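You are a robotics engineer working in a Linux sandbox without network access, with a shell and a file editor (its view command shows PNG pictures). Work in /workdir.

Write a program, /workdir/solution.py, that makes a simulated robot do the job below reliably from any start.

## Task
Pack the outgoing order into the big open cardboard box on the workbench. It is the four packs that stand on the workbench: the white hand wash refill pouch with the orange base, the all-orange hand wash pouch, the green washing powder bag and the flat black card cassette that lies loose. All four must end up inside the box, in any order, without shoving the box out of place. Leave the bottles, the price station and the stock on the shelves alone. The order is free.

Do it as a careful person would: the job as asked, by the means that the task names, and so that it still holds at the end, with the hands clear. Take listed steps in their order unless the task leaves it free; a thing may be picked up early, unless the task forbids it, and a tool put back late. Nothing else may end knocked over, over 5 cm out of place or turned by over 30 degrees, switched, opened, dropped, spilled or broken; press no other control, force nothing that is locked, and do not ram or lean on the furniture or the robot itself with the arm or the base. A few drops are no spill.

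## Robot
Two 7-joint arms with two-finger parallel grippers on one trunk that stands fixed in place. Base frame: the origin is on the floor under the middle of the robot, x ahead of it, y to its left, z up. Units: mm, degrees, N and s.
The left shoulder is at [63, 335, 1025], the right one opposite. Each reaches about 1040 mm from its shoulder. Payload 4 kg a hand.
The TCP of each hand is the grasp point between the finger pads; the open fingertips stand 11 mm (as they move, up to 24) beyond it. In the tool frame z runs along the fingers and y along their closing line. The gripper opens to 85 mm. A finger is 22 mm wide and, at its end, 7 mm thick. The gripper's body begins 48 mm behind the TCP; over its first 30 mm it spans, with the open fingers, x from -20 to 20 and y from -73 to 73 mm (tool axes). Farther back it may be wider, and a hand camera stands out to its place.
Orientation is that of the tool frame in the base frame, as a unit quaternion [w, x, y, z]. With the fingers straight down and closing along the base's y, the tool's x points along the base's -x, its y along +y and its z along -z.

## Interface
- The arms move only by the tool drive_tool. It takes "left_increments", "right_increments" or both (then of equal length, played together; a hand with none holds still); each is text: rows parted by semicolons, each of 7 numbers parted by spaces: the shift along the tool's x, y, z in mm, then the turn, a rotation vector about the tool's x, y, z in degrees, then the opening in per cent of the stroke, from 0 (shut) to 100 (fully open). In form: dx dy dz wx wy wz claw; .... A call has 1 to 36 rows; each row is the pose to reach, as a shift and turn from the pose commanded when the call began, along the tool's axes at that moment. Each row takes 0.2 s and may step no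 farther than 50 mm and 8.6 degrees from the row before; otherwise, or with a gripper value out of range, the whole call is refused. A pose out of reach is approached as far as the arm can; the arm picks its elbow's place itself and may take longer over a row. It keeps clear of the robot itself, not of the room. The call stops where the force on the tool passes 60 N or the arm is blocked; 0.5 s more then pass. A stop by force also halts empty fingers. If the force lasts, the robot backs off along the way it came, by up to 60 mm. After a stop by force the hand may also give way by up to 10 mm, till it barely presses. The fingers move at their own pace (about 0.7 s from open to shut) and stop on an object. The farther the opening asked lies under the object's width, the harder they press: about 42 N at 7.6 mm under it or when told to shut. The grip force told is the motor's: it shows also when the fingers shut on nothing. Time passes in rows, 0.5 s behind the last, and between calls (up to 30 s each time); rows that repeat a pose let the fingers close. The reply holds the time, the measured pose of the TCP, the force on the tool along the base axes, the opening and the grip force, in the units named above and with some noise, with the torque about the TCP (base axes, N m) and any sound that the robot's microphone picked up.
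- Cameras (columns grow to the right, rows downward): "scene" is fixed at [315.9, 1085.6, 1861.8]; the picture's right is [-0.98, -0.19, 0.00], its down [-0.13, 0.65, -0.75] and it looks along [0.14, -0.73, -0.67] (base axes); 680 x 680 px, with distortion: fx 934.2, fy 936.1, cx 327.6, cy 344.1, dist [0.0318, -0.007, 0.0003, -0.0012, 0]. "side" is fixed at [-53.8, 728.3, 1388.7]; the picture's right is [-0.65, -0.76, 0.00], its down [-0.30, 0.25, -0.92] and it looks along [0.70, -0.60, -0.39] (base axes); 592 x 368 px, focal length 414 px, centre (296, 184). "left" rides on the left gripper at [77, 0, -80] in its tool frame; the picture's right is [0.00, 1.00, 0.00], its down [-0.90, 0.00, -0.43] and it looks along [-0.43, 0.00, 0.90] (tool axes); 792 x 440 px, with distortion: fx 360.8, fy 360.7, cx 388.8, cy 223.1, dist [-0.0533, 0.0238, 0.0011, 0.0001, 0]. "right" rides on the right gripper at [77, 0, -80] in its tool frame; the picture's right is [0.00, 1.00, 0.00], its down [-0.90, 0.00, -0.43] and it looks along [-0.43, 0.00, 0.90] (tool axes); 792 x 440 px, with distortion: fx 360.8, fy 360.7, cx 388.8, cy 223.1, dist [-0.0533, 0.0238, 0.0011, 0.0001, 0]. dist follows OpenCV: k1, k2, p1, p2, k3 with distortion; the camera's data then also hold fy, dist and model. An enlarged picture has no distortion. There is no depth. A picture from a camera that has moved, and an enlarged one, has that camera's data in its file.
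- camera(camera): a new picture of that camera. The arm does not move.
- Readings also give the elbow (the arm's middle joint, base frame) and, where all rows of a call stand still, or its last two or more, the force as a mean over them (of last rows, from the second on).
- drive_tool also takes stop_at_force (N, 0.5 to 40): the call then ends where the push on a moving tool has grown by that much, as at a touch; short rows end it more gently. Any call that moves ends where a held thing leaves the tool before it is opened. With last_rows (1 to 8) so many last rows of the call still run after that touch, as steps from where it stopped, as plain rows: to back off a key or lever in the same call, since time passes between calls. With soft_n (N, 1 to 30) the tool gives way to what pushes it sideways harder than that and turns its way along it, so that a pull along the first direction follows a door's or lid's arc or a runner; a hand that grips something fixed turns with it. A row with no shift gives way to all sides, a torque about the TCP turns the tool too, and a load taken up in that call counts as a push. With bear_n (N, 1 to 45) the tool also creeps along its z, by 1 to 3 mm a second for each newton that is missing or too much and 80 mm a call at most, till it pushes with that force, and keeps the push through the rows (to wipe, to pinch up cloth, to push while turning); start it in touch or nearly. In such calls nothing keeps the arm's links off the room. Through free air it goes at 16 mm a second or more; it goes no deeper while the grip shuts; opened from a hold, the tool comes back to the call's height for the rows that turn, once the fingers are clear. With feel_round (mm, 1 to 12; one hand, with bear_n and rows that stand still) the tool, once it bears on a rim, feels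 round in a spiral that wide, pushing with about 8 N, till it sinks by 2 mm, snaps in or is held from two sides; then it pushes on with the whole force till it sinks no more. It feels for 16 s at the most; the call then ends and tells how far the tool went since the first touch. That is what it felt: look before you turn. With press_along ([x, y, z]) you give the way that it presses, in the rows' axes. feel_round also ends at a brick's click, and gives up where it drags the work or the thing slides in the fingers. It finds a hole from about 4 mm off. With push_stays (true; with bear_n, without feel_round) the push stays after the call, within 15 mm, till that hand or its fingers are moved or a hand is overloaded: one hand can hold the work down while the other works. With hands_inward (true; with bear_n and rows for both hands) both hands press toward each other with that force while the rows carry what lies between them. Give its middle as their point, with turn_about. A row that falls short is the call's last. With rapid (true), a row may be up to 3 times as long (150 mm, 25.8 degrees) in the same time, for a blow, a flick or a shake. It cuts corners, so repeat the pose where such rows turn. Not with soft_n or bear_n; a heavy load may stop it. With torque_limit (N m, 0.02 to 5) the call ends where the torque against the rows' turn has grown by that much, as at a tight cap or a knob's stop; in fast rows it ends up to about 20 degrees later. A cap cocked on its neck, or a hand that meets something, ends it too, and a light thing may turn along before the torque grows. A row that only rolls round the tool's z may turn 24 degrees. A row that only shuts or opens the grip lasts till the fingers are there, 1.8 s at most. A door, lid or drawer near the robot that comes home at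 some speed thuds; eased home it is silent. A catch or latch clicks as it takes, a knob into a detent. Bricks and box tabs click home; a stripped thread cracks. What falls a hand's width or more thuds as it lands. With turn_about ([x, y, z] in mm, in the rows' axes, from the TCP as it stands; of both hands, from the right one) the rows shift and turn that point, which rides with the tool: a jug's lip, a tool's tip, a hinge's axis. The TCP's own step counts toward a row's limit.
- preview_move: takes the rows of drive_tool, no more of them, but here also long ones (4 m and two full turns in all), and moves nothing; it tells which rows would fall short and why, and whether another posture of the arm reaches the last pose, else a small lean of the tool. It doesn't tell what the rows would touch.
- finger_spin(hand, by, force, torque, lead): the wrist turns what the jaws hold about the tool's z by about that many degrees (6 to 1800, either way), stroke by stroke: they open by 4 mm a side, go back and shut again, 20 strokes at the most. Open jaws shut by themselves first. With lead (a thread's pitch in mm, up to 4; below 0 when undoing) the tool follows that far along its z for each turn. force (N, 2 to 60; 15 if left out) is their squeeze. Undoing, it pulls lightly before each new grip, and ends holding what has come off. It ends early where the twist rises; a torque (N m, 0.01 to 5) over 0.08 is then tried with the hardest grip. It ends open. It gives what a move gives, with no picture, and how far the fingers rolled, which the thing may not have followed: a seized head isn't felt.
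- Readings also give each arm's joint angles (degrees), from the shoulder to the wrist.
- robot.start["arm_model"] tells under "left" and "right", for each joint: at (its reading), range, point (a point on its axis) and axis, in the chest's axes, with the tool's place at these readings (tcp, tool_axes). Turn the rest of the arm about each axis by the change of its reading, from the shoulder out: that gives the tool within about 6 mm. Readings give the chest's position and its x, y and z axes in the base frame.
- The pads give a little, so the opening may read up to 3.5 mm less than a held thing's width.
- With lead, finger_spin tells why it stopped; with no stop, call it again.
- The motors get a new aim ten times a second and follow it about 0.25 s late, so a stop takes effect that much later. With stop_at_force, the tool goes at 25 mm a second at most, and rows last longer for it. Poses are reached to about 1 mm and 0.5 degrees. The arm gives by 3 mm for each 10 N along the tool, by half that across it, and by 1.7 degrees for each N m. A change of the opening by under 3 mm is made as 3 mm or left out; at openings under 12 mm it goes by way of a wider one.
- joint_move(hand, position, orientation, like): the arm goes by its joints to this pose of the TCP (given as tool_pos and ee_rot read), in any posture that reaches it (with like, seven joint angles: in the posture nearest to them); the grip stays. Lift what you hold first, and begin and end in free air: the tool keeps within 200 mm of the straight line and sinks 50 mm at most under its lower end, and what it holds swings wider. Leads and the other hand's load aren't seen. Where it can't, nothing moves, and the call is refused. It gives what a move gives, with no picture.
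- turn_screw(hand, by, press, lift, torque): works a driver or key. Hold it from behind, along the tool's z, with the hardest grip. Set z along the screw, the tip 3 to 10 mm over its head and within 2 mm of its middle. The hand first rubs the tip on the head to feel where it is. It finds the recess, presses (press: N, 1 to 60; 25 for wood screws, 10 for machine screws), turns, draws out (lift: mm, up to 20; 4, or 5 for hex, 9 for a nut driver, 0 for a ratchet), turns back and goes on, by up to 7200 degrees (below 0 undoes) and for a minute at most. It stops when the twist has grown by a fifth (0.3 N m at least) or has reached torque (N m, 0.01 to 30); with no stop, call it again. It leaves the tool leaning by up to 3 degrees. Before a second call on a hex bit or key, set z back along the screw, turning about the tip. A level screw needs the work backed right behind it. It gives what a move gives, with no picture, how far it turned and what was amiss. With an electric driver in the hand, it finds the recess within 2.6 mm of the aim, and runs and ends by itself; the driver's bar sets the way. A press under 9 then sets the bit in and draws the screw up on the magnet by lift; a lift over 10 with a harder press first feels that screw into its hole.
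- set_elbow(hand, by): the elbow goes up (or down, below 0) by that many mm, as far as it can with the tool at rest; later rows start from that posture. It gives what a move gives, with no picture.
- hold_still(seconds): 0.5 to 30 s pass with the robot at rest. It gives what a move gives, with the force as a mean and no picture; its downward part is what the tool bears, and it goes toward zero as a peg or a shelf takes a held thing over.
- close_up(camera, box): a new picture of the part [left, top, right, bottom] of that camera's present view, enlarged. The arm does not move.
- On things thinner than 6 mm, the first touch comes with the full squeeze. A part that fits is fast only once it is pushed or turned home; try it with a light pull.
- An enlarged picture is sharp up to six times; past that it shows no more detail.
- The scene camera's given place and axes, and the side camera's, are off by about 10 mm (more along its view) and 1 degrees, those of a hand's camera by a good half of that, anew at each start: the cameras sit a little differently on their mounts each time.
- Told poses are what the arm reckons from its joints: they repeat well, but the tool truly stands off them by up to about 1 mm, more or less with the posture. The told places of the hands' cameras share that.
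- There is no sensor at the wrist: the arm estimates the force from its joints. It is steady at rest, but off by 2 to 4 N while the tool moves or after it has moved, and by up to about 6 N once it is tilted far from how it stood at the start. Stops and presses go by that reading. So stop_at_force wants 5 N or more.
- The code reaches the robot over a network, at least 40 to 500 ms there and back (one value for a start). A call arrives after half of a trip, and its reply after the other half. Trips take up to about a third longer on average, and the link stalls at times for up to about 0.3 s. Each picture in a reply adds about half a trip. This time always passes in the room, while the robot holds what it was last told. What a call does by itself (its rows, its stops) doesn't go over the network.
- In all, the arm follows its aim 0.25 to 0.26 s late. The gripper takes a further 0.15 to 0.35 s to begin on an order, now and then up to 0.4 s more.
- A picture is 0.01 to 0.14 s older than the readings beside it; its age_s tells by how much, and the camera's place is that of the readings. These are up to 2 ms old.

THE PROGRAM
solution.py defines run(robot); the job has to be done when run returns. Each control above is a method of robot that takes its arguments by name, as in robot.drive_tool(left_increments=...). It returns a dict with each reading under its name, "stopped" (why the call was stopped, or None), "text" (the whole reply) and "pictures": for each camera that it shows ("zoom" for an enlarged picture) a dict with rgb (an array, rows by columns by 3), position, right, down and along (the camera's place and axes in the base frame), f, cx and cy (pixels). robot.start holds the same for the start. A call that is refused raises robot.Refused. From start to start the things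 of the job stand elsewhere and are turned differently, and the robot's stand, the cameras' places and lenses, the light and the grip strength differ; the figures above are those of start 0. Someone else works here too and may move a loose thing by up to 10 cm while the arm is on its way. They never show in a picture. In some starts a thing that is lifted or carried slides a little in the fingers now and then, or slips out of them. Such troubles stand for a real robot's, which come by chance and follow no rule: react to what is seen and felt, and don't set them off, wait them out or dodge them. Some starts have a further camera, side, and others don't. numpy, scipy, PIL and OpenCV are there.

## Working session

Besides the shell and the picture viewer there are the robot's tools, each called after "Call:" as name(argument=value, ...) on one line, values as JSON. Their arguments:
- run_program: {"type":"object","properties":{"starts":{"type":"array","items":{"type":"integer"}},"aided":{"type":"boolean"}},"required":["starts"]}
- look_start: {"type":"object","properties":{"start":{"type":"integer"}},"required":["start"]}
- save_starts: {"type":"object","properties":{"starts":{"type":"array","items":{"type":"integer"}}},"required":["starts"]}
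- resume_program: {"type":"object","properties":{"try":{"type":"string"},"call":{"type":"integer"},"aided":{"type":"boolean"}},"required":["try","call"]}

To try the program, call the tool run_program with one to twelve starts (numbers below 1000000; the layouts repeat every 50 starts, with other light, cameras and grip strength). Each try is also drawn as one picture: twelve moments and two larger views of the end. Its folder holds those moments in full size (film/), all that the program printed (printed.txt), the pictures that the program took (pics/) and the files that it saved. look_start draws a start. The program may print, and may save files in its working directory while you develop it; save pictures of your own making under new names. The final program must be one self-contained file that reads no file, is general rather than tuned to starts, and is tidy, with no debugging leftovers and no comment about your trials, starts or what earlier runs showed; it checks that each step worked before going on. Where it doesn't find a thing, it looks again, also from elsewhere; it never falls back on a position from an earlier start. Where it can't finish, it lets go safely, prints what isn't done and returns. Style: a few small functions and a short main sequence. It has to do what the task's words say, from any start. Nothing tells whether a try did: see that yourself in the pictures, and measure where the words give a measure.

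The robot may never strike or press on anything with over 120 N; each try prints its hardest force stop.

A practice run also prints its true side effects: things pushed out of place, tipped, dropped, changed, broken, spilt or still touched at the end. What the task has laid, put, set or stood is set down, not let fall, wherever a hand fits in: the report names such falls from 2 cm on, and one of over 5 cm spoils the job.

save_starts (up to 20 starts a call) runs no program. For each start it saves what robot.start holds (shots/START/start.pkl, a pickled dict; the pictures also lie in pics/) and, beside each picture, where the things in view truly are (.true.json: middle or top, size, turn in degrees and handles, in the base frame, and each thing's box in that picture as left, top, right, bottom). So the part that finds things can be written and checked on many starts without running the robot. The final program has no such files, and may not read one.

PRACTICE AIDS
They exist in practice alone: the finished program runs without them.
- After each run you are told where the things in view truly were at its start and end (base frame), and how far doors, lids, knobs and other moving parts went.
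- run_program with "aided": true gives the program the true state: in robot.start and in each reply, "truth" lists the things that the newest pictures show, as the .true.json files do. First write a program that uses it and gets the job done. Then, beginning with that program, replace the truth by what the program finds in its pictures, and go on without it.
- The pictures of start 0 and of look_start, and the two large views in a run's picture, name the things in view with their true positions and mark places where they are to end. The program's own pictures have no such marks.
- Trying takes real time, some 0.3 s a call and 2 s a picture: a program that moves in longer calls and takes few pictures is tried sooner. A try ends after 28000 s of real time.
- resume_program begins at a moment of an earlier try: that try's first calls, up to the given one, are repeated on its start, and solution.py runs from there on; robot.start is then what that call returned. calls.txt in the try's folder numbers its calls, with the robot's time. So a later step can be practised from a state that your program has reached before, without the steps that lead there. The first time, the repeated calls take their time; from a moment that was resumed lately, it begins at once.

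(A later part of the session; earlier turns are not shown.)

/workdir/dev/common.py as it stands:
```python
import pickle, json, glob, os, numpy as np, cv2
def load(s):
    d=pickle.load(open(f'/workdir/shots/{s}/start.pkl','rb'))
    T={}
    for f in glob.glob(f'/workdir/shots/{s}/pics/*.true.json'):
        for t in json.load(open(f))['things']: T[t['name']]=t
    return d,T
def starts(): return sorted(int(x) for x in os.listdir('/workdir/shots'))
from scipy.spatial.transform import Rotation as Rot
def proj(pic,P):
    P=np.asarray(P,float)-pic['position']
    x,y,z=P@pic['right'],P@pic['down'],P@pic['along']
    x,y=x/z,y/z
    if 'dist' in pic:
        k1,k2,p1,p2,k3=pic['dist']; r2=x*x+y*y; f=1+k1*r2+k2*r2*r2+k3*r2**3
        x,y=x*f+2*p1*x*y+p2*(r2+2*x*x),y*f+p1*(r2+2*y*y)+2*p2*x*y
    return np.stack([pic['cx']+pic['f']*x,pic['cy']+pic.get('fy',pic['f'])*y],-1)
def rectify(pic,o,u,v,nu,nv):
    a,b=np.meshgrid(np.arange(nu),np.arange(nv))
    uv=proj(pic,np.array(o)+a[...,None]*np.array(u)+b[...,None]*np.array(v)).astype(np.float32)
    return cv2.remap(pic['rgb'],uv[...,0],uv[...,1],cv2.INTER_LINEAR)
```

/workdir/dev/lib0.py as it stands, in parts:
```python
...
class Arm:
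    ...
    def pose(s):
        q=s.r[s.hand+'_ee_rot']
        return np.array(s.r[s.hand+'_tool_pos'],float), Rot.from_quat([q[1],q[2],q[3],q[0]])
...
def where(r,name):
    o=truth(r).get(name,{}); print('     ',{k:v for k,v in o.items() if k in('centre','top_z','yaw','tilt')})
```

View /workdir/dev/out/m1.png

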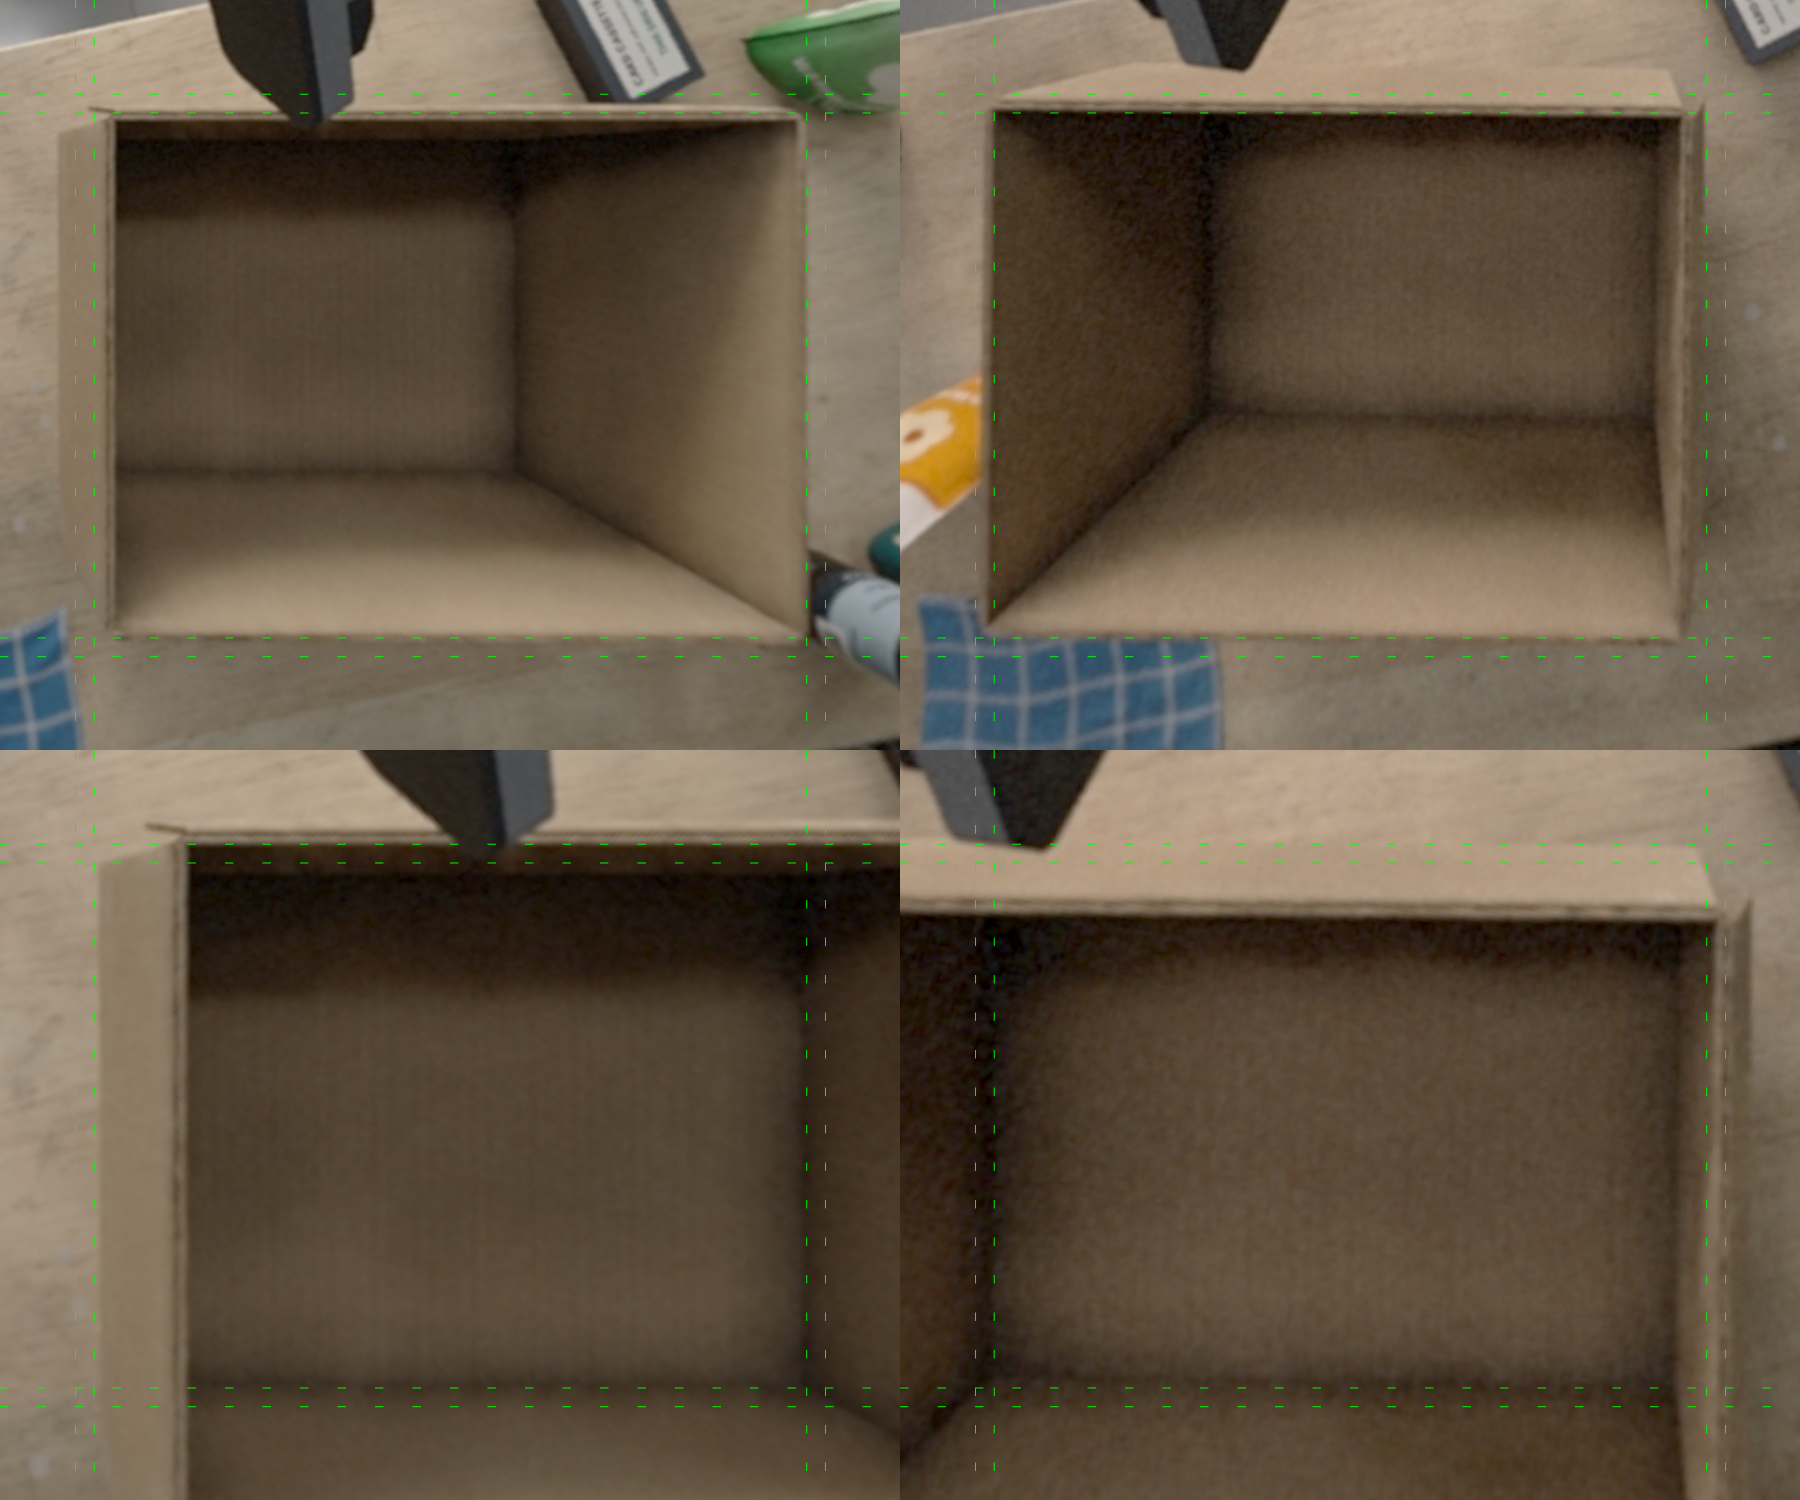

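```bash
cd /workdir/dev; cat > p_geom.py <<'E'
from dataclasses import dataclass, replace

import cv2
import numpy as np
from scipy.spatial.transform import Rotation

BENCH, FLOOR, RIM = 760.0, 765.0, 1000.0
SIDE = {"left": 1, "right": -1}
UPPER_ARM, FOREARM, WRIST = 420.8, 314.4, 309.5
FLIP = Rotation.from_euler("x", 180, degrees=True)
UP = np.array([0, 0, 1.0, 0, 0, 0])


@dataclass
class Thing:
    name: str
    size: tuple
    hand: str = ""
    pose: np.ndarray = None
    packed: bool = False

    @property
    def soft(self):
        return self.size[2] > 100


def wrap(angle, period=360):
    return (angle + period / 2) % period - period / 2


def turned(points, angle):
    c, s = np.cos(np.radians(angle)), np.sin(np.radians(angle))
    x, y = points[..., 0], points[..., 1]
    return c * x - s * y, s * x + c * y


def dot(a, b):
    return np.einsum("...i,...i", a, b)


def unit(v):
    return v / np.sqrt(dot(v, v) + 1e-9)[..., None]


def attitude(poses):
    return Rotation.from_euler("ZXY", poses[..., [3, 5, 4]] * [1, 1, -1], degrees=True) * FLIP


def shoulder(hand):
    return np.array([63, 334.5 * SIDE[hand], 1025])


def bearing(hand, xy):
    d = xy[..., :2] - shoulder(hand)[:2]
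    return np.degrees(np.arctan2(d[..., 1], d[..., 0]))


def hand_spheres(gap):
    tip = 24 - 13 * (gap / 85) ** 3
    finger = [(7, gap / 2 + 4, tip - 4, 5), (-7, gap / 2 + 4, tip - 4, 5), (0, gap / 2 + 3, tip - 24, 11),
              (0, gap / 2 + 14, tip - 52, 17), (0, 29 + .32 * gap, tip - 71, 18), (0, 44 + .14 * gap, tip - 90, 20),
              (58, 27, -158, 28)]
    body = [(0, 0, -70, 22), (0, 0, -130, 45), (0, 0, -185, 40), (0, 0, -235, 40), (0, 0, -295, 48),
            (-43, 0, -102, 24), (81, 0, -102, 26)]
    return np.array(finger + [(x, -y, z, r) for x, y, z, r in finger] + body)


def pack_spheres(pack, depth):
    w, t, h = pack.size
    if not pack.soft:
        return np.array([(x * (w / 2 - 12), y * (t / 2 - 12), depth - h / 2, 16) for x in (-1, 0, 1) for y in (-1, 1)])
    return np.array([(x * (w / 2 - 48), 0, depth - h + z, t / 2) for x in (-1, 1) for z in (32, 80)]
                    + [(x * (w / 2 - 20), 0, depth - h + 10, 12) for x in (-1, 1)]
                    + [(x * (w / 2 - 10), 0, depth - z, 12) for x in (-1, 1) for z in (10, 65, 130)])


def solids(thing, pose=None):
    x, y, yaw = thing.pose if pose is None else pose
    w, t, h = thing.size
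    if thing.name == "box":
        return [(x, y, yaw, w / 2 + 8, t / 2 + 8, RIM, 8), (x, y, yaw, w / 2 + 21, t / 2 + 21, RIM - 70, 21)]
    if thing.soft:
        return [(x, y, yaw, w / 2 - 15, t / 2, BENCH + .62 * h, 999), (x, y, yaw, w / 2, 12, FLOOR + h, 999)]
    return [(x, y, yaw, w / 2, t / 2, FLOOR + h, 999)]


def clearance(centres, radii, blocks):
    least = np.full(centres.shape[:-1], 999.0)
    for x, y, yaw, half_x, half_y, top, wall in blocks:
        u, v = turned(centres - [x, y, 0], -yaw)
        u, v, above = abs(u) - half_x, abs(v) - half_y, centres[..., 2] - top
        beside = np.where((u > 0) & (v > 0), np.hypot(u, v), np.maximum(u, v))
        beside = np.maximum(beside, -beside - wall)
        least = np.minimum(least, np.where((beside > 0) & (above > 0), np.hypot(beside, above), np.maximum(beside, above)))
    return (least - radii).min(-1)


def arm_shape(hand, poses):
    axes = attitude(poses).as_matrix()
    x, z = axes[..., 0], axes[..., 2]
    reach = poses[:, :3] - WRIST * z - shoulder(hand)
    span = np.sqrt(dot(reach, reach))
    out = unit(reach)
    across = unit(np.cross([0, 0, 1], out))
    along = np.minimum((UPPER_ARM ** 2 - FOREARM ** 2 + span ** 2) / (2 * span), UPPER_ARM)
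    elbow = out * along[:, None] + np.cross(out, across) * np.sqrt(UPPER_ARM ** 2 - along ** 2)[:, None]
    fore = unit(reach - elbow)
    bend = np.degrees(np.arccos(np.clip(dot(fore, z), -1, 1)))
    twist = np.degrees(np.arctan2(dot(z, across), dot(z, np.cross(across, fore))))
    roll = np.degrees(np.arctan2(dot(np.cross(fore, x), z), dot(fore, x)))
    spare = np.min([727 - span, span - 300, 2 * (115 - bend), 2 * (bend - 8), 125 - abs(twist), 160 - abs(roll)], 0)
    forearm = shoulder(hand) + reach[:, None] - fore[:, None] * np.array([70, 150])[:, None]
    return axes, forearm, spare


def hand_body(hand, poses, gap):
    axes, forearm, spare = arm_shape(hand, poses)
    spheres = hand_spheres(gap)
    centres = poses[:, None, :3] + spheres[:, :3] @ axes.transpose(0, 2, 1)
    return np.concatenate([centres, forearm], 1), np.append(spheres[:, 3], [45, 45]), spare


def sway(poses):
    """Where a pouch hangs, from the tool point: its top bends round the fingertips as the hand leans."""
    return np.stack(turned(poses[..., [5, 5]] * [0, .45], poses[..., 3]), -1)


def depth(pack, tilt):
    return np.minimum(30, 50 * np.cos(np.radians(tilt)) - 20 * np.sin(np.radians(tilt)) - 4) if pack.soft else 6 + 0 * tilt


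def pack_body(pack, poses):
    spheres = pack_spheres(pack, 0)
    x, y = turned(spheres[None], poses[:, 3:4])
    at = poses[:, :2] + sway(poses) * pack.soft
    z = (poses[:, 2] + depth(pack, poses[:, 4]))[:, None] + spheres[:, 2]
    return np.stack([at[:, :1] + x, at[:, 1:] + y, z], -1), spheres[:, 3]


def short(value, wish, need):
    return (np.maximum(wish - value, 0) / (wish - need)) ** 2 + 10 * np.maximum(need - value, 0)
E
cat > t_plan.py <<'E'
from common import *
from p_geom import *
import time
np.set_printoptions(precision=1, suppress=True, linewidth=170)
NAMES={'cassette':'card cassette','white':'hand wash refill pouch','orange':'sandal hand wash pouch','green':'washing powder bag','box':'open cardboard box'}
def things(T):
    P=lambda n:np.array([*T[NAMES[n]]['centre'][:2],T[NAMES[n]]['yaw']],float)
    box=Thing('box',(365,275,240),pose=P('box'))
    return box,[Thing('cassette',(114,74,30),'left',P('cassette')),Thing('green',(160,78,220),'left',P('green')),Thing('orange',(135,74,225),'right',P('orange')),Thing('white',(125,72,225),'right',P('white'))]
def grid(*a): return np.stack(np.meshgrid(*a,indexing='ij'),-1).reshape(-1,len(a)).astype(float)
def holding(pack,xy,az,tilt,lean,base):
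    p=np.stack(np.broadcast_arrays(xy[...,0],xy[...,1],base+pack.size[2]-depth(pack,tilt),az,tilt,lean),-1)
    p[:,:2]-=sway(p)*pack.soft
    return p
if __name__=='__main__':
  rng=np.random.default_rng(0)
  for s in starts():
    d,T=load(s); box,packs=things(T); line=f'{s:2d} box {box.pose} '
    for pack in packs:
        others=[b for o in packs+[box] if o is not pack for b in solids(o)]
        g=grid([0,180],[0,10,20,30,38],np.arange(-40,41,5) if pack.soft else [0])
        b=bearing(pack.hand,pack.pose); az=b+wrap(pack.pose[2]+g[:,0]-b)
        G=holding(pack,pack.pose[:2],az,g[:,1],g[:,2],BENCH)
        c,r,sp=hand_body(pack.hand,G,85); ok=(sp>5)&(clearance(c,r,others)>10)&(arm_shape(pack.hand,G+75*UP)[2]>5)
        gl={int(t):(int(abs(g[ok&(g[:,1]==t),2]).min()) if (ok&(g[:,1]==t)).any() else None) for t in (0,10,20,30,38)}
        N=60000
        uv=rng.uniform(-1,1,(N,2))*[140,95]; xy=box.pose[:2]+np.stack(turned(uv,box.pose[2]),-1)
        az=bearing(pack.hand,xy)+rng.uniform(-110,110,N); tilt=rng.choice([0,10,20,30,38],N); lean=rng.uniform(-30,30,N)*pack.soft
        P=holding(pack,xy,az,tilt,lean,FLOOR)
        ok=(clearance(*pack_body(pack,P),solids(box))>18); P=P[ok]; xy=xy[ok]
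        c,r,sp=hand_body(pack.hand,P,45 if pack.soft else 85); ok=(sp>5)&(clearance(c,r,solids(box))>12); P=P[ok]; xy=xy[ok]
        if pack.soft:
            ok=np.zeros(len(P),bool)
            for l in (-42,-30,-15,0,15,30,42):
                ok|=arm_shape(pack.hand,holding(pack,xy,P[:,3],P[:,4],l,RIM+30))[2]>5
            P=P[ok]
        line+=f'| {pack.name[:3]} '+' '.join(f"{'-' if gl[t] is None else gl[t]}/{(P[:,4]==t).sum()}" for t in gl)
    print(line)
E
python3 t_plan.py
```

```text
 0 box [716.  21.  78.] | cas 0/1752 0/2777 -/2406 -/1008 -/287| gre 0/843 0/1206 0/1782 0/2195 0/2021| ora 0/772 0/1128 0/1689 0/2012 0/2245| whi 10/905 10/1166 10/1827 5/2110 5/2317
 1 box [589. -45.   9.] | cas 0/3607 0/4097 0/3167 0/1365 0/367| gre 0/2118 0/2779 0/3153 0/2962 0/2618| ora 0/3604 0/4206 0/4510 0/3933 0/3350| whi -/3839 -/4652 0/4926 0/4078 0/3452
 2 box [764.  55.  12.] | cas 0/1090 0/1769 0/1687 0/867 0/299| gre -/598 -/810 0/1347 0/1634 0/1831| ora 15/267 10/392 5/688 5/1081 0/1304| whi 0/275 0/413 0/773 0/982 0/1334
 3 box [506.  86.  80.] | cas 0/3536 0/4181 0/3176 0/1516 0/583| gre 0/4002 0/4182 0/4050 0/3562 0/2807| ora 0/3326 0/4148 0/4537 10/3950 30/3342| whi 5/3680 0/4462 0/4873 0/4202 0/3484
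 4 box [580. 140. 179.] | cas 0/3609 0/4126 -/3065 -/961 -/195| gre 20/3374 0/3951 0/3908 0/3283 0/2577| ora 0/1494 0/2132 0/2794 0/2919 0/2857| whi 0/1576 0/2279 0/2984 0/3031 0/2883
 5 box [810.  41. 145.] | cas 0/211 0/831 0/869 -/612 -/208| gre 0/194 0/370 0/573 0/933 0/1103| ora 0/29 0/48 0/129 0/284 0/516| whi 10/33 10/55 5/154 5/279 5/491
 6 box [ 785.   60. -114.] | cas 0/16 0/930 0/1348 -/568 -/29| gre 0/266 0/422 0/790 0/1269 0/1485| ora 0/109 0/222 0/372 0/540 0/851| whi 5/140 0/209 0/444 0/590 0/857
 7 box [692. 102.  35.] | cas 0/3279 0/3921 0/3042 -/1403 -/466| gre 30/1660 5/2335 0/2976 0/2805 0/2457| ora 0/596 0/889 0/1379 5/1751 25/2029| whi 5/649 5/991 5/1479 0/1879 0/2040
 8 box [869.  80. -97.] | cas 0/0 0/0 0/0 0/0 -/0| gre 0/0 0/0 0/35 0/131 0/338| ora 0/0 0/0 0/0 0/2 0/12| whi 0/0 0/0 0/0 0/0 0/10
 9 box [ 841.   26. -163.] | cas 0/0 0/107 0/307 0/205 0/30| gre 20/71 0/96 0/180 0/319 0/577| ora 0/17 0/39 0/154 0/319 5/532| whi 0/13 0/38 0/165 0/326 0/524
10 box [637. -49.  47.] | cas 0/3030 0/3679 0/2879 0/1342 0/409| gre 25/1362 25/1910 25/2561 25/2535 25/2325| ora 0/2754 0/3479 0/3999 0/3584 0/3079| whi 20/2973 20/3711 15/4211 15/3857 10/3430
11 box [790. -15. -11.] | cas 0/137 0/702 0/792 0/539 0/189| gre 0/177 0/300 0/542 0/894 0/1087| ora 0/323 0/459 0/796 0/998 0/1339| whi 15/353 10/472 10/813 5/1146 0/1356
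12 box [616.   9. -90.] | cas 0/3668 0/4109 0/3312 0/1475 0/496| gre 0/2387 0/2903 0/3366 0/3084 0/2653| ora 0/2543 0/3373 0/3979 0/3598 0/3173| whi 10/2713 10/3529 10/4390 10/3945 10/3487
13 box [587.  94.  22.] | cas 0/3559 0/4278 -/3285 -/1244 -/384| gre 0/3331 0/3849 0/3892 0/3358 0/2800| ora 0/1959 0/2658 0/3341 0/3267 0/2991| whi 0/2194 0/2923 0/3601 0/3538 0/3104
14 box [724. 135. -85.] | cas 0/2973 0/3716 0/3017 0/1240 -/402| gre 20/1389 20/1891 20/2629 15/2626 15/2327| ora 0/133 0/189 0/336 0/645 0/951| whi 0/126 0/203 0/385 0/673 0/954
15 box [888.  71. -87.] | cas 0/0 0/0 0/0 0/0 0/0| gre -/0 25/0 0/9 0/46 0/153| ora 0/0 0/0 0/0 0/0 0/0| whi 5/0 5/0 5/0 5/0 0/0
16 box [702.  57.  40.] | cas 0/2797 0/3517 0/2940 0/1254 0/419| gre 0/1338 0/1719 0/2457 0/2565 0/2218| ora 0/770 0/1123 0/1699 0/2064 0/2308| whi 5/837 0/1202 0/1870 0/2121 0/2344
17 box [630.  43. 164.] | cas 0/3390 0/3894 0/3108 0/1098 -/207| gre 35/2209 25/2843 20/3239 20/2967 15/2511| ora 0/1851 0/2640 0/3333 0/3200 0/2995| whi 15/2018 5/2785 0/3592 0/3429 0/3030
18 box [852.  48. 145.] | cas 0/0 0/164 0/341 0/247 0/9| gre -/71 -/108 0/199 0/429 0/644| ora 0/0 0/2 0/12 0/29 0/92| whi 0/0 0/2 0/8 0/40 0/80
19 box [ 600.   23. -117.] | cas 0/3603 0/4037 0/3242 0/1499 0/606| gre -/2659 30/3367 0/3670 0/3239 0/2728| ora 0/2696 0/3414 0/3970 0/3622 0/3166| whi 0/2897 0/3741 0/4123 0/3896 0/3446
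20 box [ 653. -109.   81.] | cas -/1247 -/2314 -/2026 0/867 -/220| gre 10/710 0/987 0/1554 0/1853 0/1859| ora 15/3034 10/3884 10/4282 10/3837 15/3321| whi 0/3224 0/4137 0/4724 0/4026 0/3617
21 box [588. -89. -69.] | cas 0/2978 0/3746 0/2891 -/1241 -/255| gre 25/1605 0/2224 0/2789 0/2743 0/2402| ora 0/4167 0/4796 0/4909 0/4130 5/3516| whi 10/4471 10/5136 10/5199 5/4283 5/3869
22 box [863.  28.  29.] | cas 0/0 0/11 0/79 0/50 0/0| gre 5/21 0/29 0/56 0/126 0/286| ora 0/0 0/0 0/35 0/154 0/294| whi 0/0 0/1 0/39 0/151 0/284
23 box [ 582.   11. -102.] | cas 0/3696 0/4123 0/3243 0/1537 0/553| gre 20/2844 20/3463 20/3746 25/3323 25/2742| ora 0/3094 0/3926 0/4288 0/3891 0/3312| whi 0/3240 0/4181 0/4613 0/4102 0/3643
24 box [ 912.   29. -157.] | cas 0/0 0/0 0/0 0/0 0/0| gre 0/0 0/0 0/1 0/7 0/28| ora 0/0 0/0 0/0 0/0 5/18| whi 0/0 0/0 0/0 0/1 0/17
25 box [497. 115. -92.] | cas -/3527 0/4314 0/2961 0/1480 0/580| gre 0/4062 0/4283 0/4119 0/3398 0/2824| ora 0/3095 0/3944 0/4224 0/3824 0/3396| whi 0/3377 0/4104 0/4613 0/3982 0/3595
26 box [667. 114. -71.] | cas 0/3615 0/4110 0/3221 0/1351 0/421| gre -/2198 30/3046 0/3377 0/3077 0/2618| ora 0/603 0/890 0/1386 0/1868 0/1960| whi 20/575 15/949 15/1471 15/1909 10/2194
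27 box [578. -22. 165.] | cas 0/3580 0/4076 0/3043 -/1139 -/223| gre 20/2356 10/3045 0/3435 0/3079 0/2630| ora 0/3604 0/4261 0/4536 0/4038 0/3504| whi -/3774 -/4644 0/4923 0/4241 0/3586
28 box [ 774.   76. -156.] | cas 0/904 0/1658 -/1621 -/821 -/265| gre 0/512 0/792 0/1230 0/1567 0/1602| ora 0/145 0/266 0/449 0/720 0/1018| whi 15/141 15/259 15/544 15/793 15/1009
29 box [636.  63.  11.] | cas 0/3535 0/4134 0/3135 0/1357 0/313| gre 30/2287 10/2971 0/3387 0/3018 0/2773| ora 0/1700 0/2204 0/3014 0/2875 0/2878| whi 0/1739 0/2337 0/3088 0/3158 0/2937
30 box [858. -36.  10.] | cas 0/0 0/2 0/22 0/36 0/0| gre 0/9 0/11 0/33 0/78 0/177| ora 0/49 0/85 0/208 0/368 0/529| whi -/36 15/90 0/220 0/413 0/621
31 box [829. -27.  79.] | cas 0/0 0/0 0/2 0/0 0/0| gre 0/1 0/2 0/29 0/86 0/298| ora 0/79 0/110 0/249 0/439 0/672| whi 0/84 0/123 0/262 0/417 0/739
32 box [650.  45. -58.] | cas 0/3331 0/3949 -/3015 -/1209 -/250| gre -/1988 10/2553 0/3085 0/2982 0/2579| ora 0/1445 0/2061 0/2850 0/2940 0/2745| whi 10/1539 0/2220 0/3012 0/3185 0/2920
33 box [834.  76. -89.] | cas 0/0 0/148 0/362 0/240 -/3| gre 0/55 0/111 0/207 0/471 0/760| ora 0/0 0/0 0/11 0/41 0/97| whi 0/0 0/0 0/16 0/45 0/110
34 box [765. -18. -23.] | cas 0/562 0/1163 0/1227 0/771 0/327| gre 35/334 30/469 25/823 20/1161 15/1439| ora 0/430 0/726 0/1153 0/1556 0/1790| whi 25/518 20/769 20/1214 15/1550 15/1842
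35 box [857.  99.   0.] | cas 0/0 -/319 0/460 0/325 0/46| gre -/103 -/153 30/320 10/536 0/820| ora 0/0 0/1 0/1 0/12 0/64| whi -/0 -/0 0/5 0/17 0/57
36 box [ 841.    5. -159.] | cas 0/0 0/63 -/201 -/129 -/6| gre 30/46 0/65 0/121 0/232 0/471| ora 0/23 0/56 0/242 0/457 0/611| whi 0/31 0/72 0/229 0/403 0/640
37 box [ 705.   81. -100.] | cas 0/3050 0/3673 0/3069 0/1273 0/440| gre 15/1405 15/1949 15/2515 15/2657 15/2374| ora 0/573 0/807 0/1276 0/1627 0/1852| whi 10/564 0/824 0/1302 0/1721 0/1898
38 box [917.  77.  75.] | cas 0/0 0/0 0/0 0/0 -/0| gre 10/0 10/0 5/0 5/0 5/0| ora 0/0 0/0 0/0 0/0 0/0| whi 5/0 0/0 0/0 0/0 0/0
39 box [ 786.   62. -168.] | cas 0/654 0/1388 0/1307 0/772 -/246| gre 25/400 25/564 25/989 25/1236 25/1527| ora 0/136 0/230 0/404 0/681 0/911| whi 5/135 0/223 0/460 0/688 0/989
```

```bash
cd /workdir/dev; cat > p_arm.py <<'E'


def minimise(cost, guess, spread, count=160, rounds=12):
    mean, spread = np.array(guess, float), np.array(spread, float)
    best, least = mean, np.inf
    for _ in range(rounds):
        trials = np.vstack([best, mean + spread * RANDOM.standard_normal((count, len(mean)))])
        costs = cost(trials)
        elite = trials[np.argsort(costs)[:count // 8]]
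        best, least = elite[0], costs.min()
        mean, spread = elite.mean(0), .35 * spread + .7 * elite.std(0)
    return best, least


def between(corners, steps):
    share = np.linspace(0, 1, steps + 1)[1:, None]
    legs = corners[..., :-1, None, :] * (1 - share) + corners[..., 1:, None, :] * share
    return legs.reshape(*corners.shape[:-2], -1, corners.shape[-1])


def route(hand, start, goal, gap, blocks, pack=None):
    def corners(vias):
        ends = np.ones((len(vias), 1, 1))
        return np.concatenate([ends * start, vias.reshape(len(vias), -1, 6), ends * goal], 1)

    def cost(vias):
        ways = corners(vias)
        poses = between(ways, 7)
        step = np.linalg.norm(np.diff(poses, axis=1, prepend=ways[:, :1]) * [1, 1, 1, 3, 3, 3], axis=2)
        flat = poses.reshape(-1, 6)
        centres, radii, spare = hand_body(hand, flat, gap)
        total = short(spare, 25, 0) + short(clearance(centres, radii, blocks), 35, 5)
        low = np.clip((RIM + 25 - (centres[..., 2] - radii).min(1)) / 50, 0, 1)
        return (total + .2 * low).reshape(len(vias), -1).mean(1) + step.sum(1) / 1500 + (low.reshape(len(vias), -1) * step).sum(1) / 300

    guess = between(np.array([start, goal]), 3)[:2]
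    guess[:, 2] = np.maximum(guess[:, 2], RIM + 70)
    vias, least = minimise(cost, guess.ravel(), [70, 70, 50, 20, 10, 10] * 2)
    return corners(vias[None])[0], least


class Arm:
    def __init__(self, robot, hand):
        self.robot, self.hand, self.reply, self.gap = robot, hand, robot.start, 85

    def read(self, name):
        return np.array(self.reply[f"{self.hand}_{name}"], float)

    @property
    def pose(self):
        at = self.read("tool_pos")
        az, lean, tilt = (Rotation.from_quat(np.roll(self.read("ee_rot"), -1)) * FLIP).as_euler("ZXY", degrees=True)
        rolled = bearing(self.hand, at) - SIDE[self.hand] * self.read("joint angles")[6]
        return np.array([*at, rolled + wrap(az - rolled), -tilt, lean])

    def drive(self, poses, **options):
        for first in range(0, len(poses), 36):
            part, here = poses[first:first + 36], self.pose
            back = attitude(here).inv()
            rows = np.c_[back.apply(part[:, :3] - here[:3]), (back * attitude(part)).as_rotvec(degrees=True)]
            text = "; ".join(" ".join(f"{v:.2f}" for v in (*row, self.gap / .85)) for row in rows)
            self.reply = self.robot.drive_tool(**{f"{self.hand}_increments": text}, **options)
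            if self.reply["stopped"]:
                return False
        return True

    def move(self, *corners, step=36.0, **options):
        way = np.vstack([self.pose, *corners])
        rows = np.maximum(np.linalg.norm(np.diff(way[:, :3], axis=0), axis=1) / step, np.abs(np.diff(way[:, 3:], axis=0)).sum(1) / 7.5)
        marks = np.r_[0, np.cumsum(rows + 1e-6)]
        at = np.linspace(0, marks[-1], int(marks[-1]) + 2)
        at = np.convolve(np.r_[0, 0, at, at[-1], at[-1]], np.ones(3) / 3, "valid")[1:]
        return self.drive(np.stack([np.interp(at, marks, way[:, k]) for k in range(6)], 1), **options)

    def grip(self, gap):
        self.gap = gap
        return self.drive(self.pose[None])


RANDOM = np.random.default_rng(0)
E
cat > devhooks.py <<'E'
import pickle, time
np.set_printoptions(precision=1, suppress=True, linewidth=170)
NAMES={'cassette':'card cassette','white':'hand wash refill pouch','orange':'sandal hand wash pouch','green':'washing powder bag','box':'open cardboard box'}
TRUTH={}
def note(r):
    for t in r.get('truth') or []: TRUTH[t['name']]=t
def true_pose(n):
    t=TRUTH[NAMES[n]]
    return np.array([*t['centre'][:2],t.get('yaw',np.nan)],float)
def show(a,tag,goal=None):
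    print(f"{tag:9s} t={a.reply['time_s']:.1f} {a.hand} p={a.pose} err={'' if goal is None else a.pose-goal} spare={arm_shape(a.hand,a.pose[None])[2][0]:.0f} F={a.read('force')} w={a.read('width')} gf={a.read('gripper_force')} q={a.read('joint angles')} stop={a.reply['stopped']}")
def snap(a,tag,cam=None):
    r=a.robot.camera(camera=cam or a.hand); note(r)
    p=dict(r['pictures'][cam or a.hand]); p['rgb']=cv2.imencode('.png',p['rgb'])[1]
    pickle.dump({'pic':p,'pose':a.pose,'hand':a.hand,'gap':a.gap,'truth':dict(TRUTH),'r':{k:v for k,v in r.items() if k not in('pictures','text')}},open(tag+'.pkl','wb'))
    return r
def grid(*a): return np.stack(np.meshgrid(*a,indexing='ij'),-1).reshape(-1,len(a)).astype(float)
def holding(pack,xy,az,tilt,lean,base):
    p=np.stack(np.broadcast_arrays(xy[...,0],xy[...,1],base+pack.size[2]-depth(pack,tilt),az,tilt,lean),-1)
    p[:,:2]-=sway(p)*pack.soft
    return p
E
cat > e4.py <<'E'
def run(robot):
    note(robot.start)
    rng=np.random.default_rng(int(abs(robot.start['left_tool_pos'][0]*10)))
    arms={h:Arm(robot,h) for h in SIDE}
    for h,a in arms.items():
        s=SIDE[h]
        p=dict(robot.start['pictures'][h]); p['rgb']=cv2.imencode('.png',p['rgb'])[1]
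        pickle.dump({'pic':p,'pose':a.pose,'hand':h,'gap':85,'truth':dict(TRUTH)},open(f'sv_{h}_0.pkl','wb'))
        sg=np.sign(a.pose[3])
        for k,g in enumerate(([500,s*300,1270,sg*80,20,-sg*28],[560,s*170,1340,-s*20,45,0],[540,s*450,1340,s*10,38,0])):
            g=np.array(g,float); a.move(g); show(a,'sv',g); snap(a,f'sv_{h}_{k+1}')
    box=Thing('box',(365,275,240),pose=true_pose('box'))
    packs=[Thing('cassette',(114,74,30),'left'),Thing('green',(160,78,220),'left'),Thing('orange',(135,74,225),'right'),Thing('white',(125,72,225),'right')]
    for p in packs: p.pose=true_pose(p.name)
    for pack in packs:
        a=arms[pack.hand]
        blocks=[b for o in packs+[box] for b in solids(o)]
        g=grid([0,180],[0,10,20,30,38,45],np.arange(-35,36,5) if pack.soft else [0])
        b=bearing(pack.hand,pack.pose); az=b+wrap(pack.pose[2]+g[:,0]-b)
        G=holding(pack,pack.pose[:2]+rng.normal(0,8,2),az+rng.normal(0,4),g[:,1],g[:,2],BENCH)+UP*(85 if pack.soft else 70)
        c,r,sp=hand_body(pack.hand,G,85)
        cost=short(sp,20,0)+short(clearance(c,r,blocks),20,8)+(g[:,2]/25)**2+((g[:,1]-rng.uniform(5,45))/20)**2
        goal=G[cost.argmin()]
        if cost.min()>8: print('skip',pack.name); continue
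        t=time.process_time(); way,c=route(pack.hand,a.pose,goal,85,blocks); print('route',c,time.process_time()-t)
        a.move(way[1:]); show(a,pack.name,goal); snap(a,'near_'+pack.name)
        pack.pose=true_pose(pack.name); box.pose=true_pose('box')
        if pack.name in('green','white'):
            way,c=route(pack.hand,a.pose,np.array([420,SIDE[pack.hand]*420,1250,0,30,0.]),85,blocks); a.move(way[1:])
    a=arms['right']
    for span in (715,725,730,733):
        g=np.array([0,-335,1230,0,45,0.]); g[0]=63+WRIST*np.sin(np.pi/4)+np.sqrt(span**2-(1230+WRIST*np.cos(np.pi/4)-1025)**2)
        a.move(g); show(a,f'span{span}',g)
E
cat p_geom.py p_arm.py devhooks.py e4.py > ../solution.py
```

```text
(no output)
```

Call:
run_program(starts=[0,20], aided=true)

```text
start 0: the program ran to its end; ended at 68 s after 26 calls; force stops 0; side effects: none; picture: runs/006_start0/film.png
truly, at the start (base frame, mm): card cassette middle [554.0, 319.0, 775.0], turned -165.0 degrees; open cardboard box middle [716.0, 21.0, 880.0], turned 78.0 degrees; sandal hand wash pouch middle [514.0, -434.0, 872.0], turned -136.0 degrees; washing powder bag middle [611.0, 484.0, 870.0], turned 58.0 degrees; hand wash refill pouch middle [768.0, -329.0, 872.0], turned -101.0 degrees
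truly, at the end (base frame, mm): card cassette middle [554.0, 319.0, 775.0], turned -165.0 degrees; open cardboard box middle [716.0, 21.0, 880.0], turned 78.0 degrees; sandal hand wash pouch middle [514.0, -434.0, 872.0], turned -136.0 degrees; washing powder bag middle [611.0, 484.0, 870.0], turned 58.0 degrees; hand wash refill pouch middle [768.0, -329.0, 872.0], turned -101.0 degrees; toilet cleaner price card middle [1195.0, -443.0, 1188.0], turned -90.0 degrees; price station power key middle [802.0, -560.0, 886.0], slid to -0.0 (shut 0.0, open 2.0); bottle cap middle [1268.0, -284.0, 1073.0], turned -94.0 degrees; disinfectant price card middle [1197.0, -57.0, 1183.0], turned -90.0 degrees; toilet cleaner bottle middle [1300.0, -362.0, 1321.0], turned -92.0 degrees; price station lid middle [870.0, -620.0, 897.0], turned to -0.0 degrees (shut 0.0, open 92.0); bottle cap middle [1256.0, -516.0, 1073.0], turned -86.0 degrees
truly, parts that move: left workbench drawer slides from 0 (shut) to 475 (open) mm: 0 at the start, 0 to 0 on the way, 0 at the end; price station power key slides from 0 (shut) to 2 (open) mm: -0 at the start, -0 to -0 on the way, -0 at the end; price station print key slides from 0 (shut) to 2 (open) mm: -0 at the start, -0 to -0 on the way, -0 at the end; price station lid turns from 0 (shut) to 92 (open) degrees: -0 at the start, -0 to -0 on the way, -0 at the end; right workbench drawer slides from 0 (shut) to 475 (open) mm: 0 at the start, 0 to 0 on the way, 0 at the end
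  0.6  0.1 -0.1  0.1] spare=73 F=[-1.6  0.4  0.5] w=85.2 gf=0.1 q=[ 4.2  2.6 23.3 61.2 -6.4 78.9  7.8] stop=None
sv        t=18.8 right p=[ 500.  -300.3 1270.6   80.2   19.9  -28.1] err=[ 0.  -0.3  0.6  0.2 -0.1 -0.1] spare=66 F=[-0.4  0.1 -1.3] w=85.2 gf=0.0 q=[  8.6  -2.2  17.8  77.  -19.5  77.7  94.2] stop=None
sv        t=23.6 right p=[ 560.3 -169.5 1339.9   19.9   45.2    0.2] err=[ 0.3  0.5 -0.1 -0.1  0.2  0.2] spare=98 F=[-0.1 -3.7  0.4] w=85.2 gf=0.0 q=[23.   1.6  7.4 67.5 -3.6 66.   4.3] stop=None
sv        t=26.8 right p=[ 539.3 -450.8 1341.3  -10.2   37.9   -0.3] err=[-0.7 -0.8  1.3 -0.2 -0.1 -0.3] spare=73 F=[-0.4  0.1 -2.3] w=85.2 gf=0.2 q=[ 4.5  2.7 23.4 60.9 -6.1 78.9  7.6] stop=None
route 1.0054159309628288 0.4169197109999999
cassette  t=31.8 left p=[548.9 319.2 853.8  16.7  30.3   0.1] err=[ 1.2  1.1 -0.2 -0.   0.3  0.1] spare=11 F=[-1.2 -1.6  0.4] w=85.2 gf=0.2 q=[ 27.9  28.8  25.1 124.6  26.9   1.3 -51.9] stop=None
route 0.8100641550182951 0.41584259
green     t=36.2 left p=[ 620.6  480.6 1034.    57.4   19.8   -0.1] err=[-0.5  0.3 -1.   0.1 -0.2 -0.1] spare=100 F=[-0.6 -1.3  1. ] w=85.2 gf=0.0 q=[  5.5  29.1  21.4  74.7   4.1  63.8 -46.6] stop=None
route 0.33188678451525766 0.4204983899999999
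orange    t=46.2 right p=[ 523.2 -426.2 1040.1 -139.1    9.8    0. ] err=[-0.1  0.8  0.1 -0.2 -0.2  0. ] spare=27 F=[ 0.1 -2.4 -0.1] w=85.2 gf=0.1 q=[  14.6   30.5   38.    72.5   -9.6   87.6 -118.1] stop=None
route 0.4908854944760188 0.4476696109999998
white     t=55.0 right p=[ 770.1 -326.2 1039.2   80.5   29.9   -9.9] err=[-0.1  2.1 -1.5  0.1 -0.1  0.1] spare=19 F=[-0.4 -0.4 -3.5] w=85.2 gf=0.1 q=[-18.5  56.2 -26.9  29.   -7.   85.8  88.1] stop=None
span715   t=63.6 right p=[ 858.7 -336.1 1228.8   -0.3   44.8   -0.2] err=[ 1.  -1.1 -1.2 -0.3 -0.2 -0.2] spare=11 F=[ 0.1  3.1 -1.4] w=85.2 gf=0.0 q=[ -4.8  44.6 -20.3  23.9  18.6  68.   -4.1] stop=None
span725   t=65.0 right p=[ 868.8 -334.9 1229.9    0.2   45.     0.4] err=[-1.2  0.1 -0.1  0.2  0.   0.4] spare=3 F=[ 0.2 -0.6 -1.3] w=85.2 gf=0.1 q=[ -4.   47.6 -20.4  17.4  18.1  70.8  -2.5] stop=None
span730   t=66.4 right p=[ 876.6 -334.7 1229.3    0.3   45.    -0.1] err=[ 0.4  0.3 -0.7  0.3  0.  -0.1] spare=-3 F=[-1.5  0.9 -1.4] w=85.2 gf=0.1 q=[ -2.4  50.8 -19.8  10.4  18.6  74.2  -1.1] stop=None
span733   t=67.7 right p=[ 879.9 -334.9 1230.7   -0.3   45.2   -0. ] err=[ 0.   0.1  0.7 -0.3  0.2 -0. ] spare=-5 F=[-0.2  1.6 -1.1] w=85.2 gf=0.0 q=[ -0.8  54.3 -19.    2.1  18.8  78.6  -0.2] stop=None

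start 20: the program ran to its end; ended at 64 s after 26 calls; force stops 0; side effects: none; picture: runs/006_start20/film.png
truly, at the start (base frame, mm): card cassette middle [786.0, 282.0, 775.0], turned 179.0 degrees; open cardboard box middle [653.0, -109.0, 880.0], turned 81.0 degrees; sandal hand wash pouch middle [763.0, -459.0, 872.0], turned 77.0 degrees; washing powder bag middle [735.0, 421.0, 870.0], turned 160.0 degrees; hand wash refill pouch middle [583.0, -519.0, 872.0], turned 0.0 degrees
truly, at the end (base frame, mm): card cassette middle [786.0, 282.0, 775.0], turned 179.0 degrees; open cardboard box middle [653.0, -109.0, 880.0], turned 81.0 degrees; sandal hand wash pouch middle [763.0, -459.0, 872.0], turned 77.0 degrees; washing powder bag middle [735.0, 421.0, 870.0], turned 160.0 degrees; hand wash refill pouch middle [583.0, -519.0, 872.0], turned 0.0 degrees; toilet cleaner price card middle [1195.0, -494.0, 1188.0], turned -90.0 degrees; bottle cap middle [1268.0, -334.0, 1073.0], turned -94.0 degrees; price station power key middle [802.0, -610.0, 886.0], slid to -0.0 (shut 0.0, open 2.0)
truly, parts that move: price station power key slides from 0 (shut) to 2 (open) mm: -0 at the start, -0 to -0 on the way, -0 at the end; price station lid turns from 0 (shut) to 92 (open) degrees: -0 at the start, -0 to -0 on the way, -0 at the end; price station print key slides from 0 (shut) to 2 (open) mm: -0 at the start, -0 to -0 on the way, -0 at the end
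   -0.2] err=[-0.9  0.8 -0.8 -0.2  0.1 -0.2] spare=74 F=[-0.1  0.6 -0.1] w=85.1 gf=0.0 q=[-1.1  2.6 17.8 61.5 -6.5 78.4  7.9] stop=None
sv        t=19.4 right p=[ 500.  -300.4 1270.3   79.9   20.4  -27.9] err=[ 0.  -0.4  0.3 -0.1  0.4  0.1] spare=66 F=[-1.3  0.6 -0.8] w=85.1 gf=0.0 q=[  6.2  -2.1  15.8  77.  -20.1  77.7  94.3] stop=None
sv        t=23.8 right p=[ 560.6 -169.1 1339.5   19.8   44.9   -0.3] err=[ 0.6  0.9 -0.5 -0.2 -0.1 -0.3] spare=98 F=[-2.1 -1.5 -0.1] w=85.1 gf=0.0 q=[21.1  1.8  5.  67.  -2.8 66.4  3.8] stop=None
sv        t=27.7 right p=[ 540.7 -449.2 1339.4   -9.8   38.1   -0.2] err=[ 0.7  0.8 -0.6  0.2  0.1 -0.2] spare=74 F=[-0.9  0.7  0.9] w=85.1 gf=0.0 q=[ 2.7  2.6 21.2 61.6 -6.1 78.2  7.7] stop=None
route 1.0964868894562505 0.44940589200000003
cassette  t=33.2 left p=[791.1 282.8 852.5   1.3  19.9   0.3] err=[-0.7  1.1 -1.5  0.1 -0.1  0.3] spare=75 F=[ 0.5 -2.   0.8] w=85.1 gf=0.1 q=[ 9.1 54.1 10.4 60.2 -8.5 46.5 -0.8] stop=None
route 0.7973556484654188 0.433861233
green     t=37.4 left p=[ 719.5  413.9 1034.9  -21.    20.2   -0.2] err=[-0.2  0.6 -0.1  0.2  0.2 -0.2] spare=83 F=[ 0.3 -0.5 -2.1] w=85.1 gf=0.0 q=[-12.5  38.3   0.1  57.1 -12.2  68.1  36.5] stop=None
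route 0.32019550245798134 0.451316115
orange    t=47.2 right p=[ 757.2 -468.5 1039.6   77.8   20.3  -14.9] err=[-0.8  0.  -0.4 -0.1  0.3  0.1] spare=23 F=[-0.5 -0.4  0.2] w=85.1 gf=0.0 q=[-18.6  51.6   8.2  32.1 -29.1  86.  103. ] stop=None
route 0.2137731326369033 0.4439216309999998
white     t=52.2 right p=[ 595.1 -520.3 1041.1   -3.2   30.2    0. ] err=[-0.2 -0.2  0.4  0.1  0.2  0. ] spare=66 F=[1.5 0.6 0.1] w=85.1 gf=0.2 q=[ -5.8  18.6  27.   94.7 -30.9  44.7  44. ] stop=None
span715   t=59.9 right p=[ 858.  -334.1 1228.2   -0.1   44.7   -0.1] err=[ 0.3  0.9 -1.8 -0.1 -0.3 -0.1] spare=11 F=[-1.9  0.5 -0.5] w=85.1 gf=0.0 q=[  3.9  43.2  18.7  25.4 -17.2  67.7   4.6] stop=None
span725   t=61.2 right p=[ 869.2 -335.9 1230.5    0.3   45.3    0.1] err=[-0.8 -0.9  0.5  0.3  0.3  0.1] spare=4 F=[-1.6  0.9 -0.4] w=85.1 gf=0.1 q=[  2.3  46.2  18.2  19.2 -18.   70.2   4.3] stop=None
span730   t=62.6 right p=[ 876.3 -334.7 1229.5   -0.2   44.9   -0.2] err=[ 0.1  0.3 -0.5 -0.2 -0.1 -0.2] spare=-3 F=[-0.8  0.4  1.1] w=85.1 gf=0.0 q=[  1.1  50.6  18.5   9.2 -18.1  75.8   2. ] stop=None
span733   t=64.1 right p=[ 879.3 -334.8 1230.    -0.2   45.    -0.2] err=[-0.6  0.2  0.  -0.2  0.  -0.2] spare=-5 F=[-1.7  0.8  1.2] w=85.1 gf=0.1 q=[ -0.1  53.6  18.6   2.1 -18.7  79.4   0.8] stop=None
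```

```bash
cd /workdir/dev; cat >> devhooks.py <<'E'
import builtins
def print(*a,**k):
    with open('log.txt','a') as f: builtins.print(*a,file=f,**k)
E
python3 - <<'E'
s=open('e4.py').read()
s=s[:s.index("    a=arms['right']\n    for span")]
s=s.replace("if pack.name in('green','white'):","if pack.name in('green',):")
open('e4.py','w').write(s)
E
cat p_geom.py p_arm.py devhooks.py e4.py > ../solution.py
```

```text
(no output)
```

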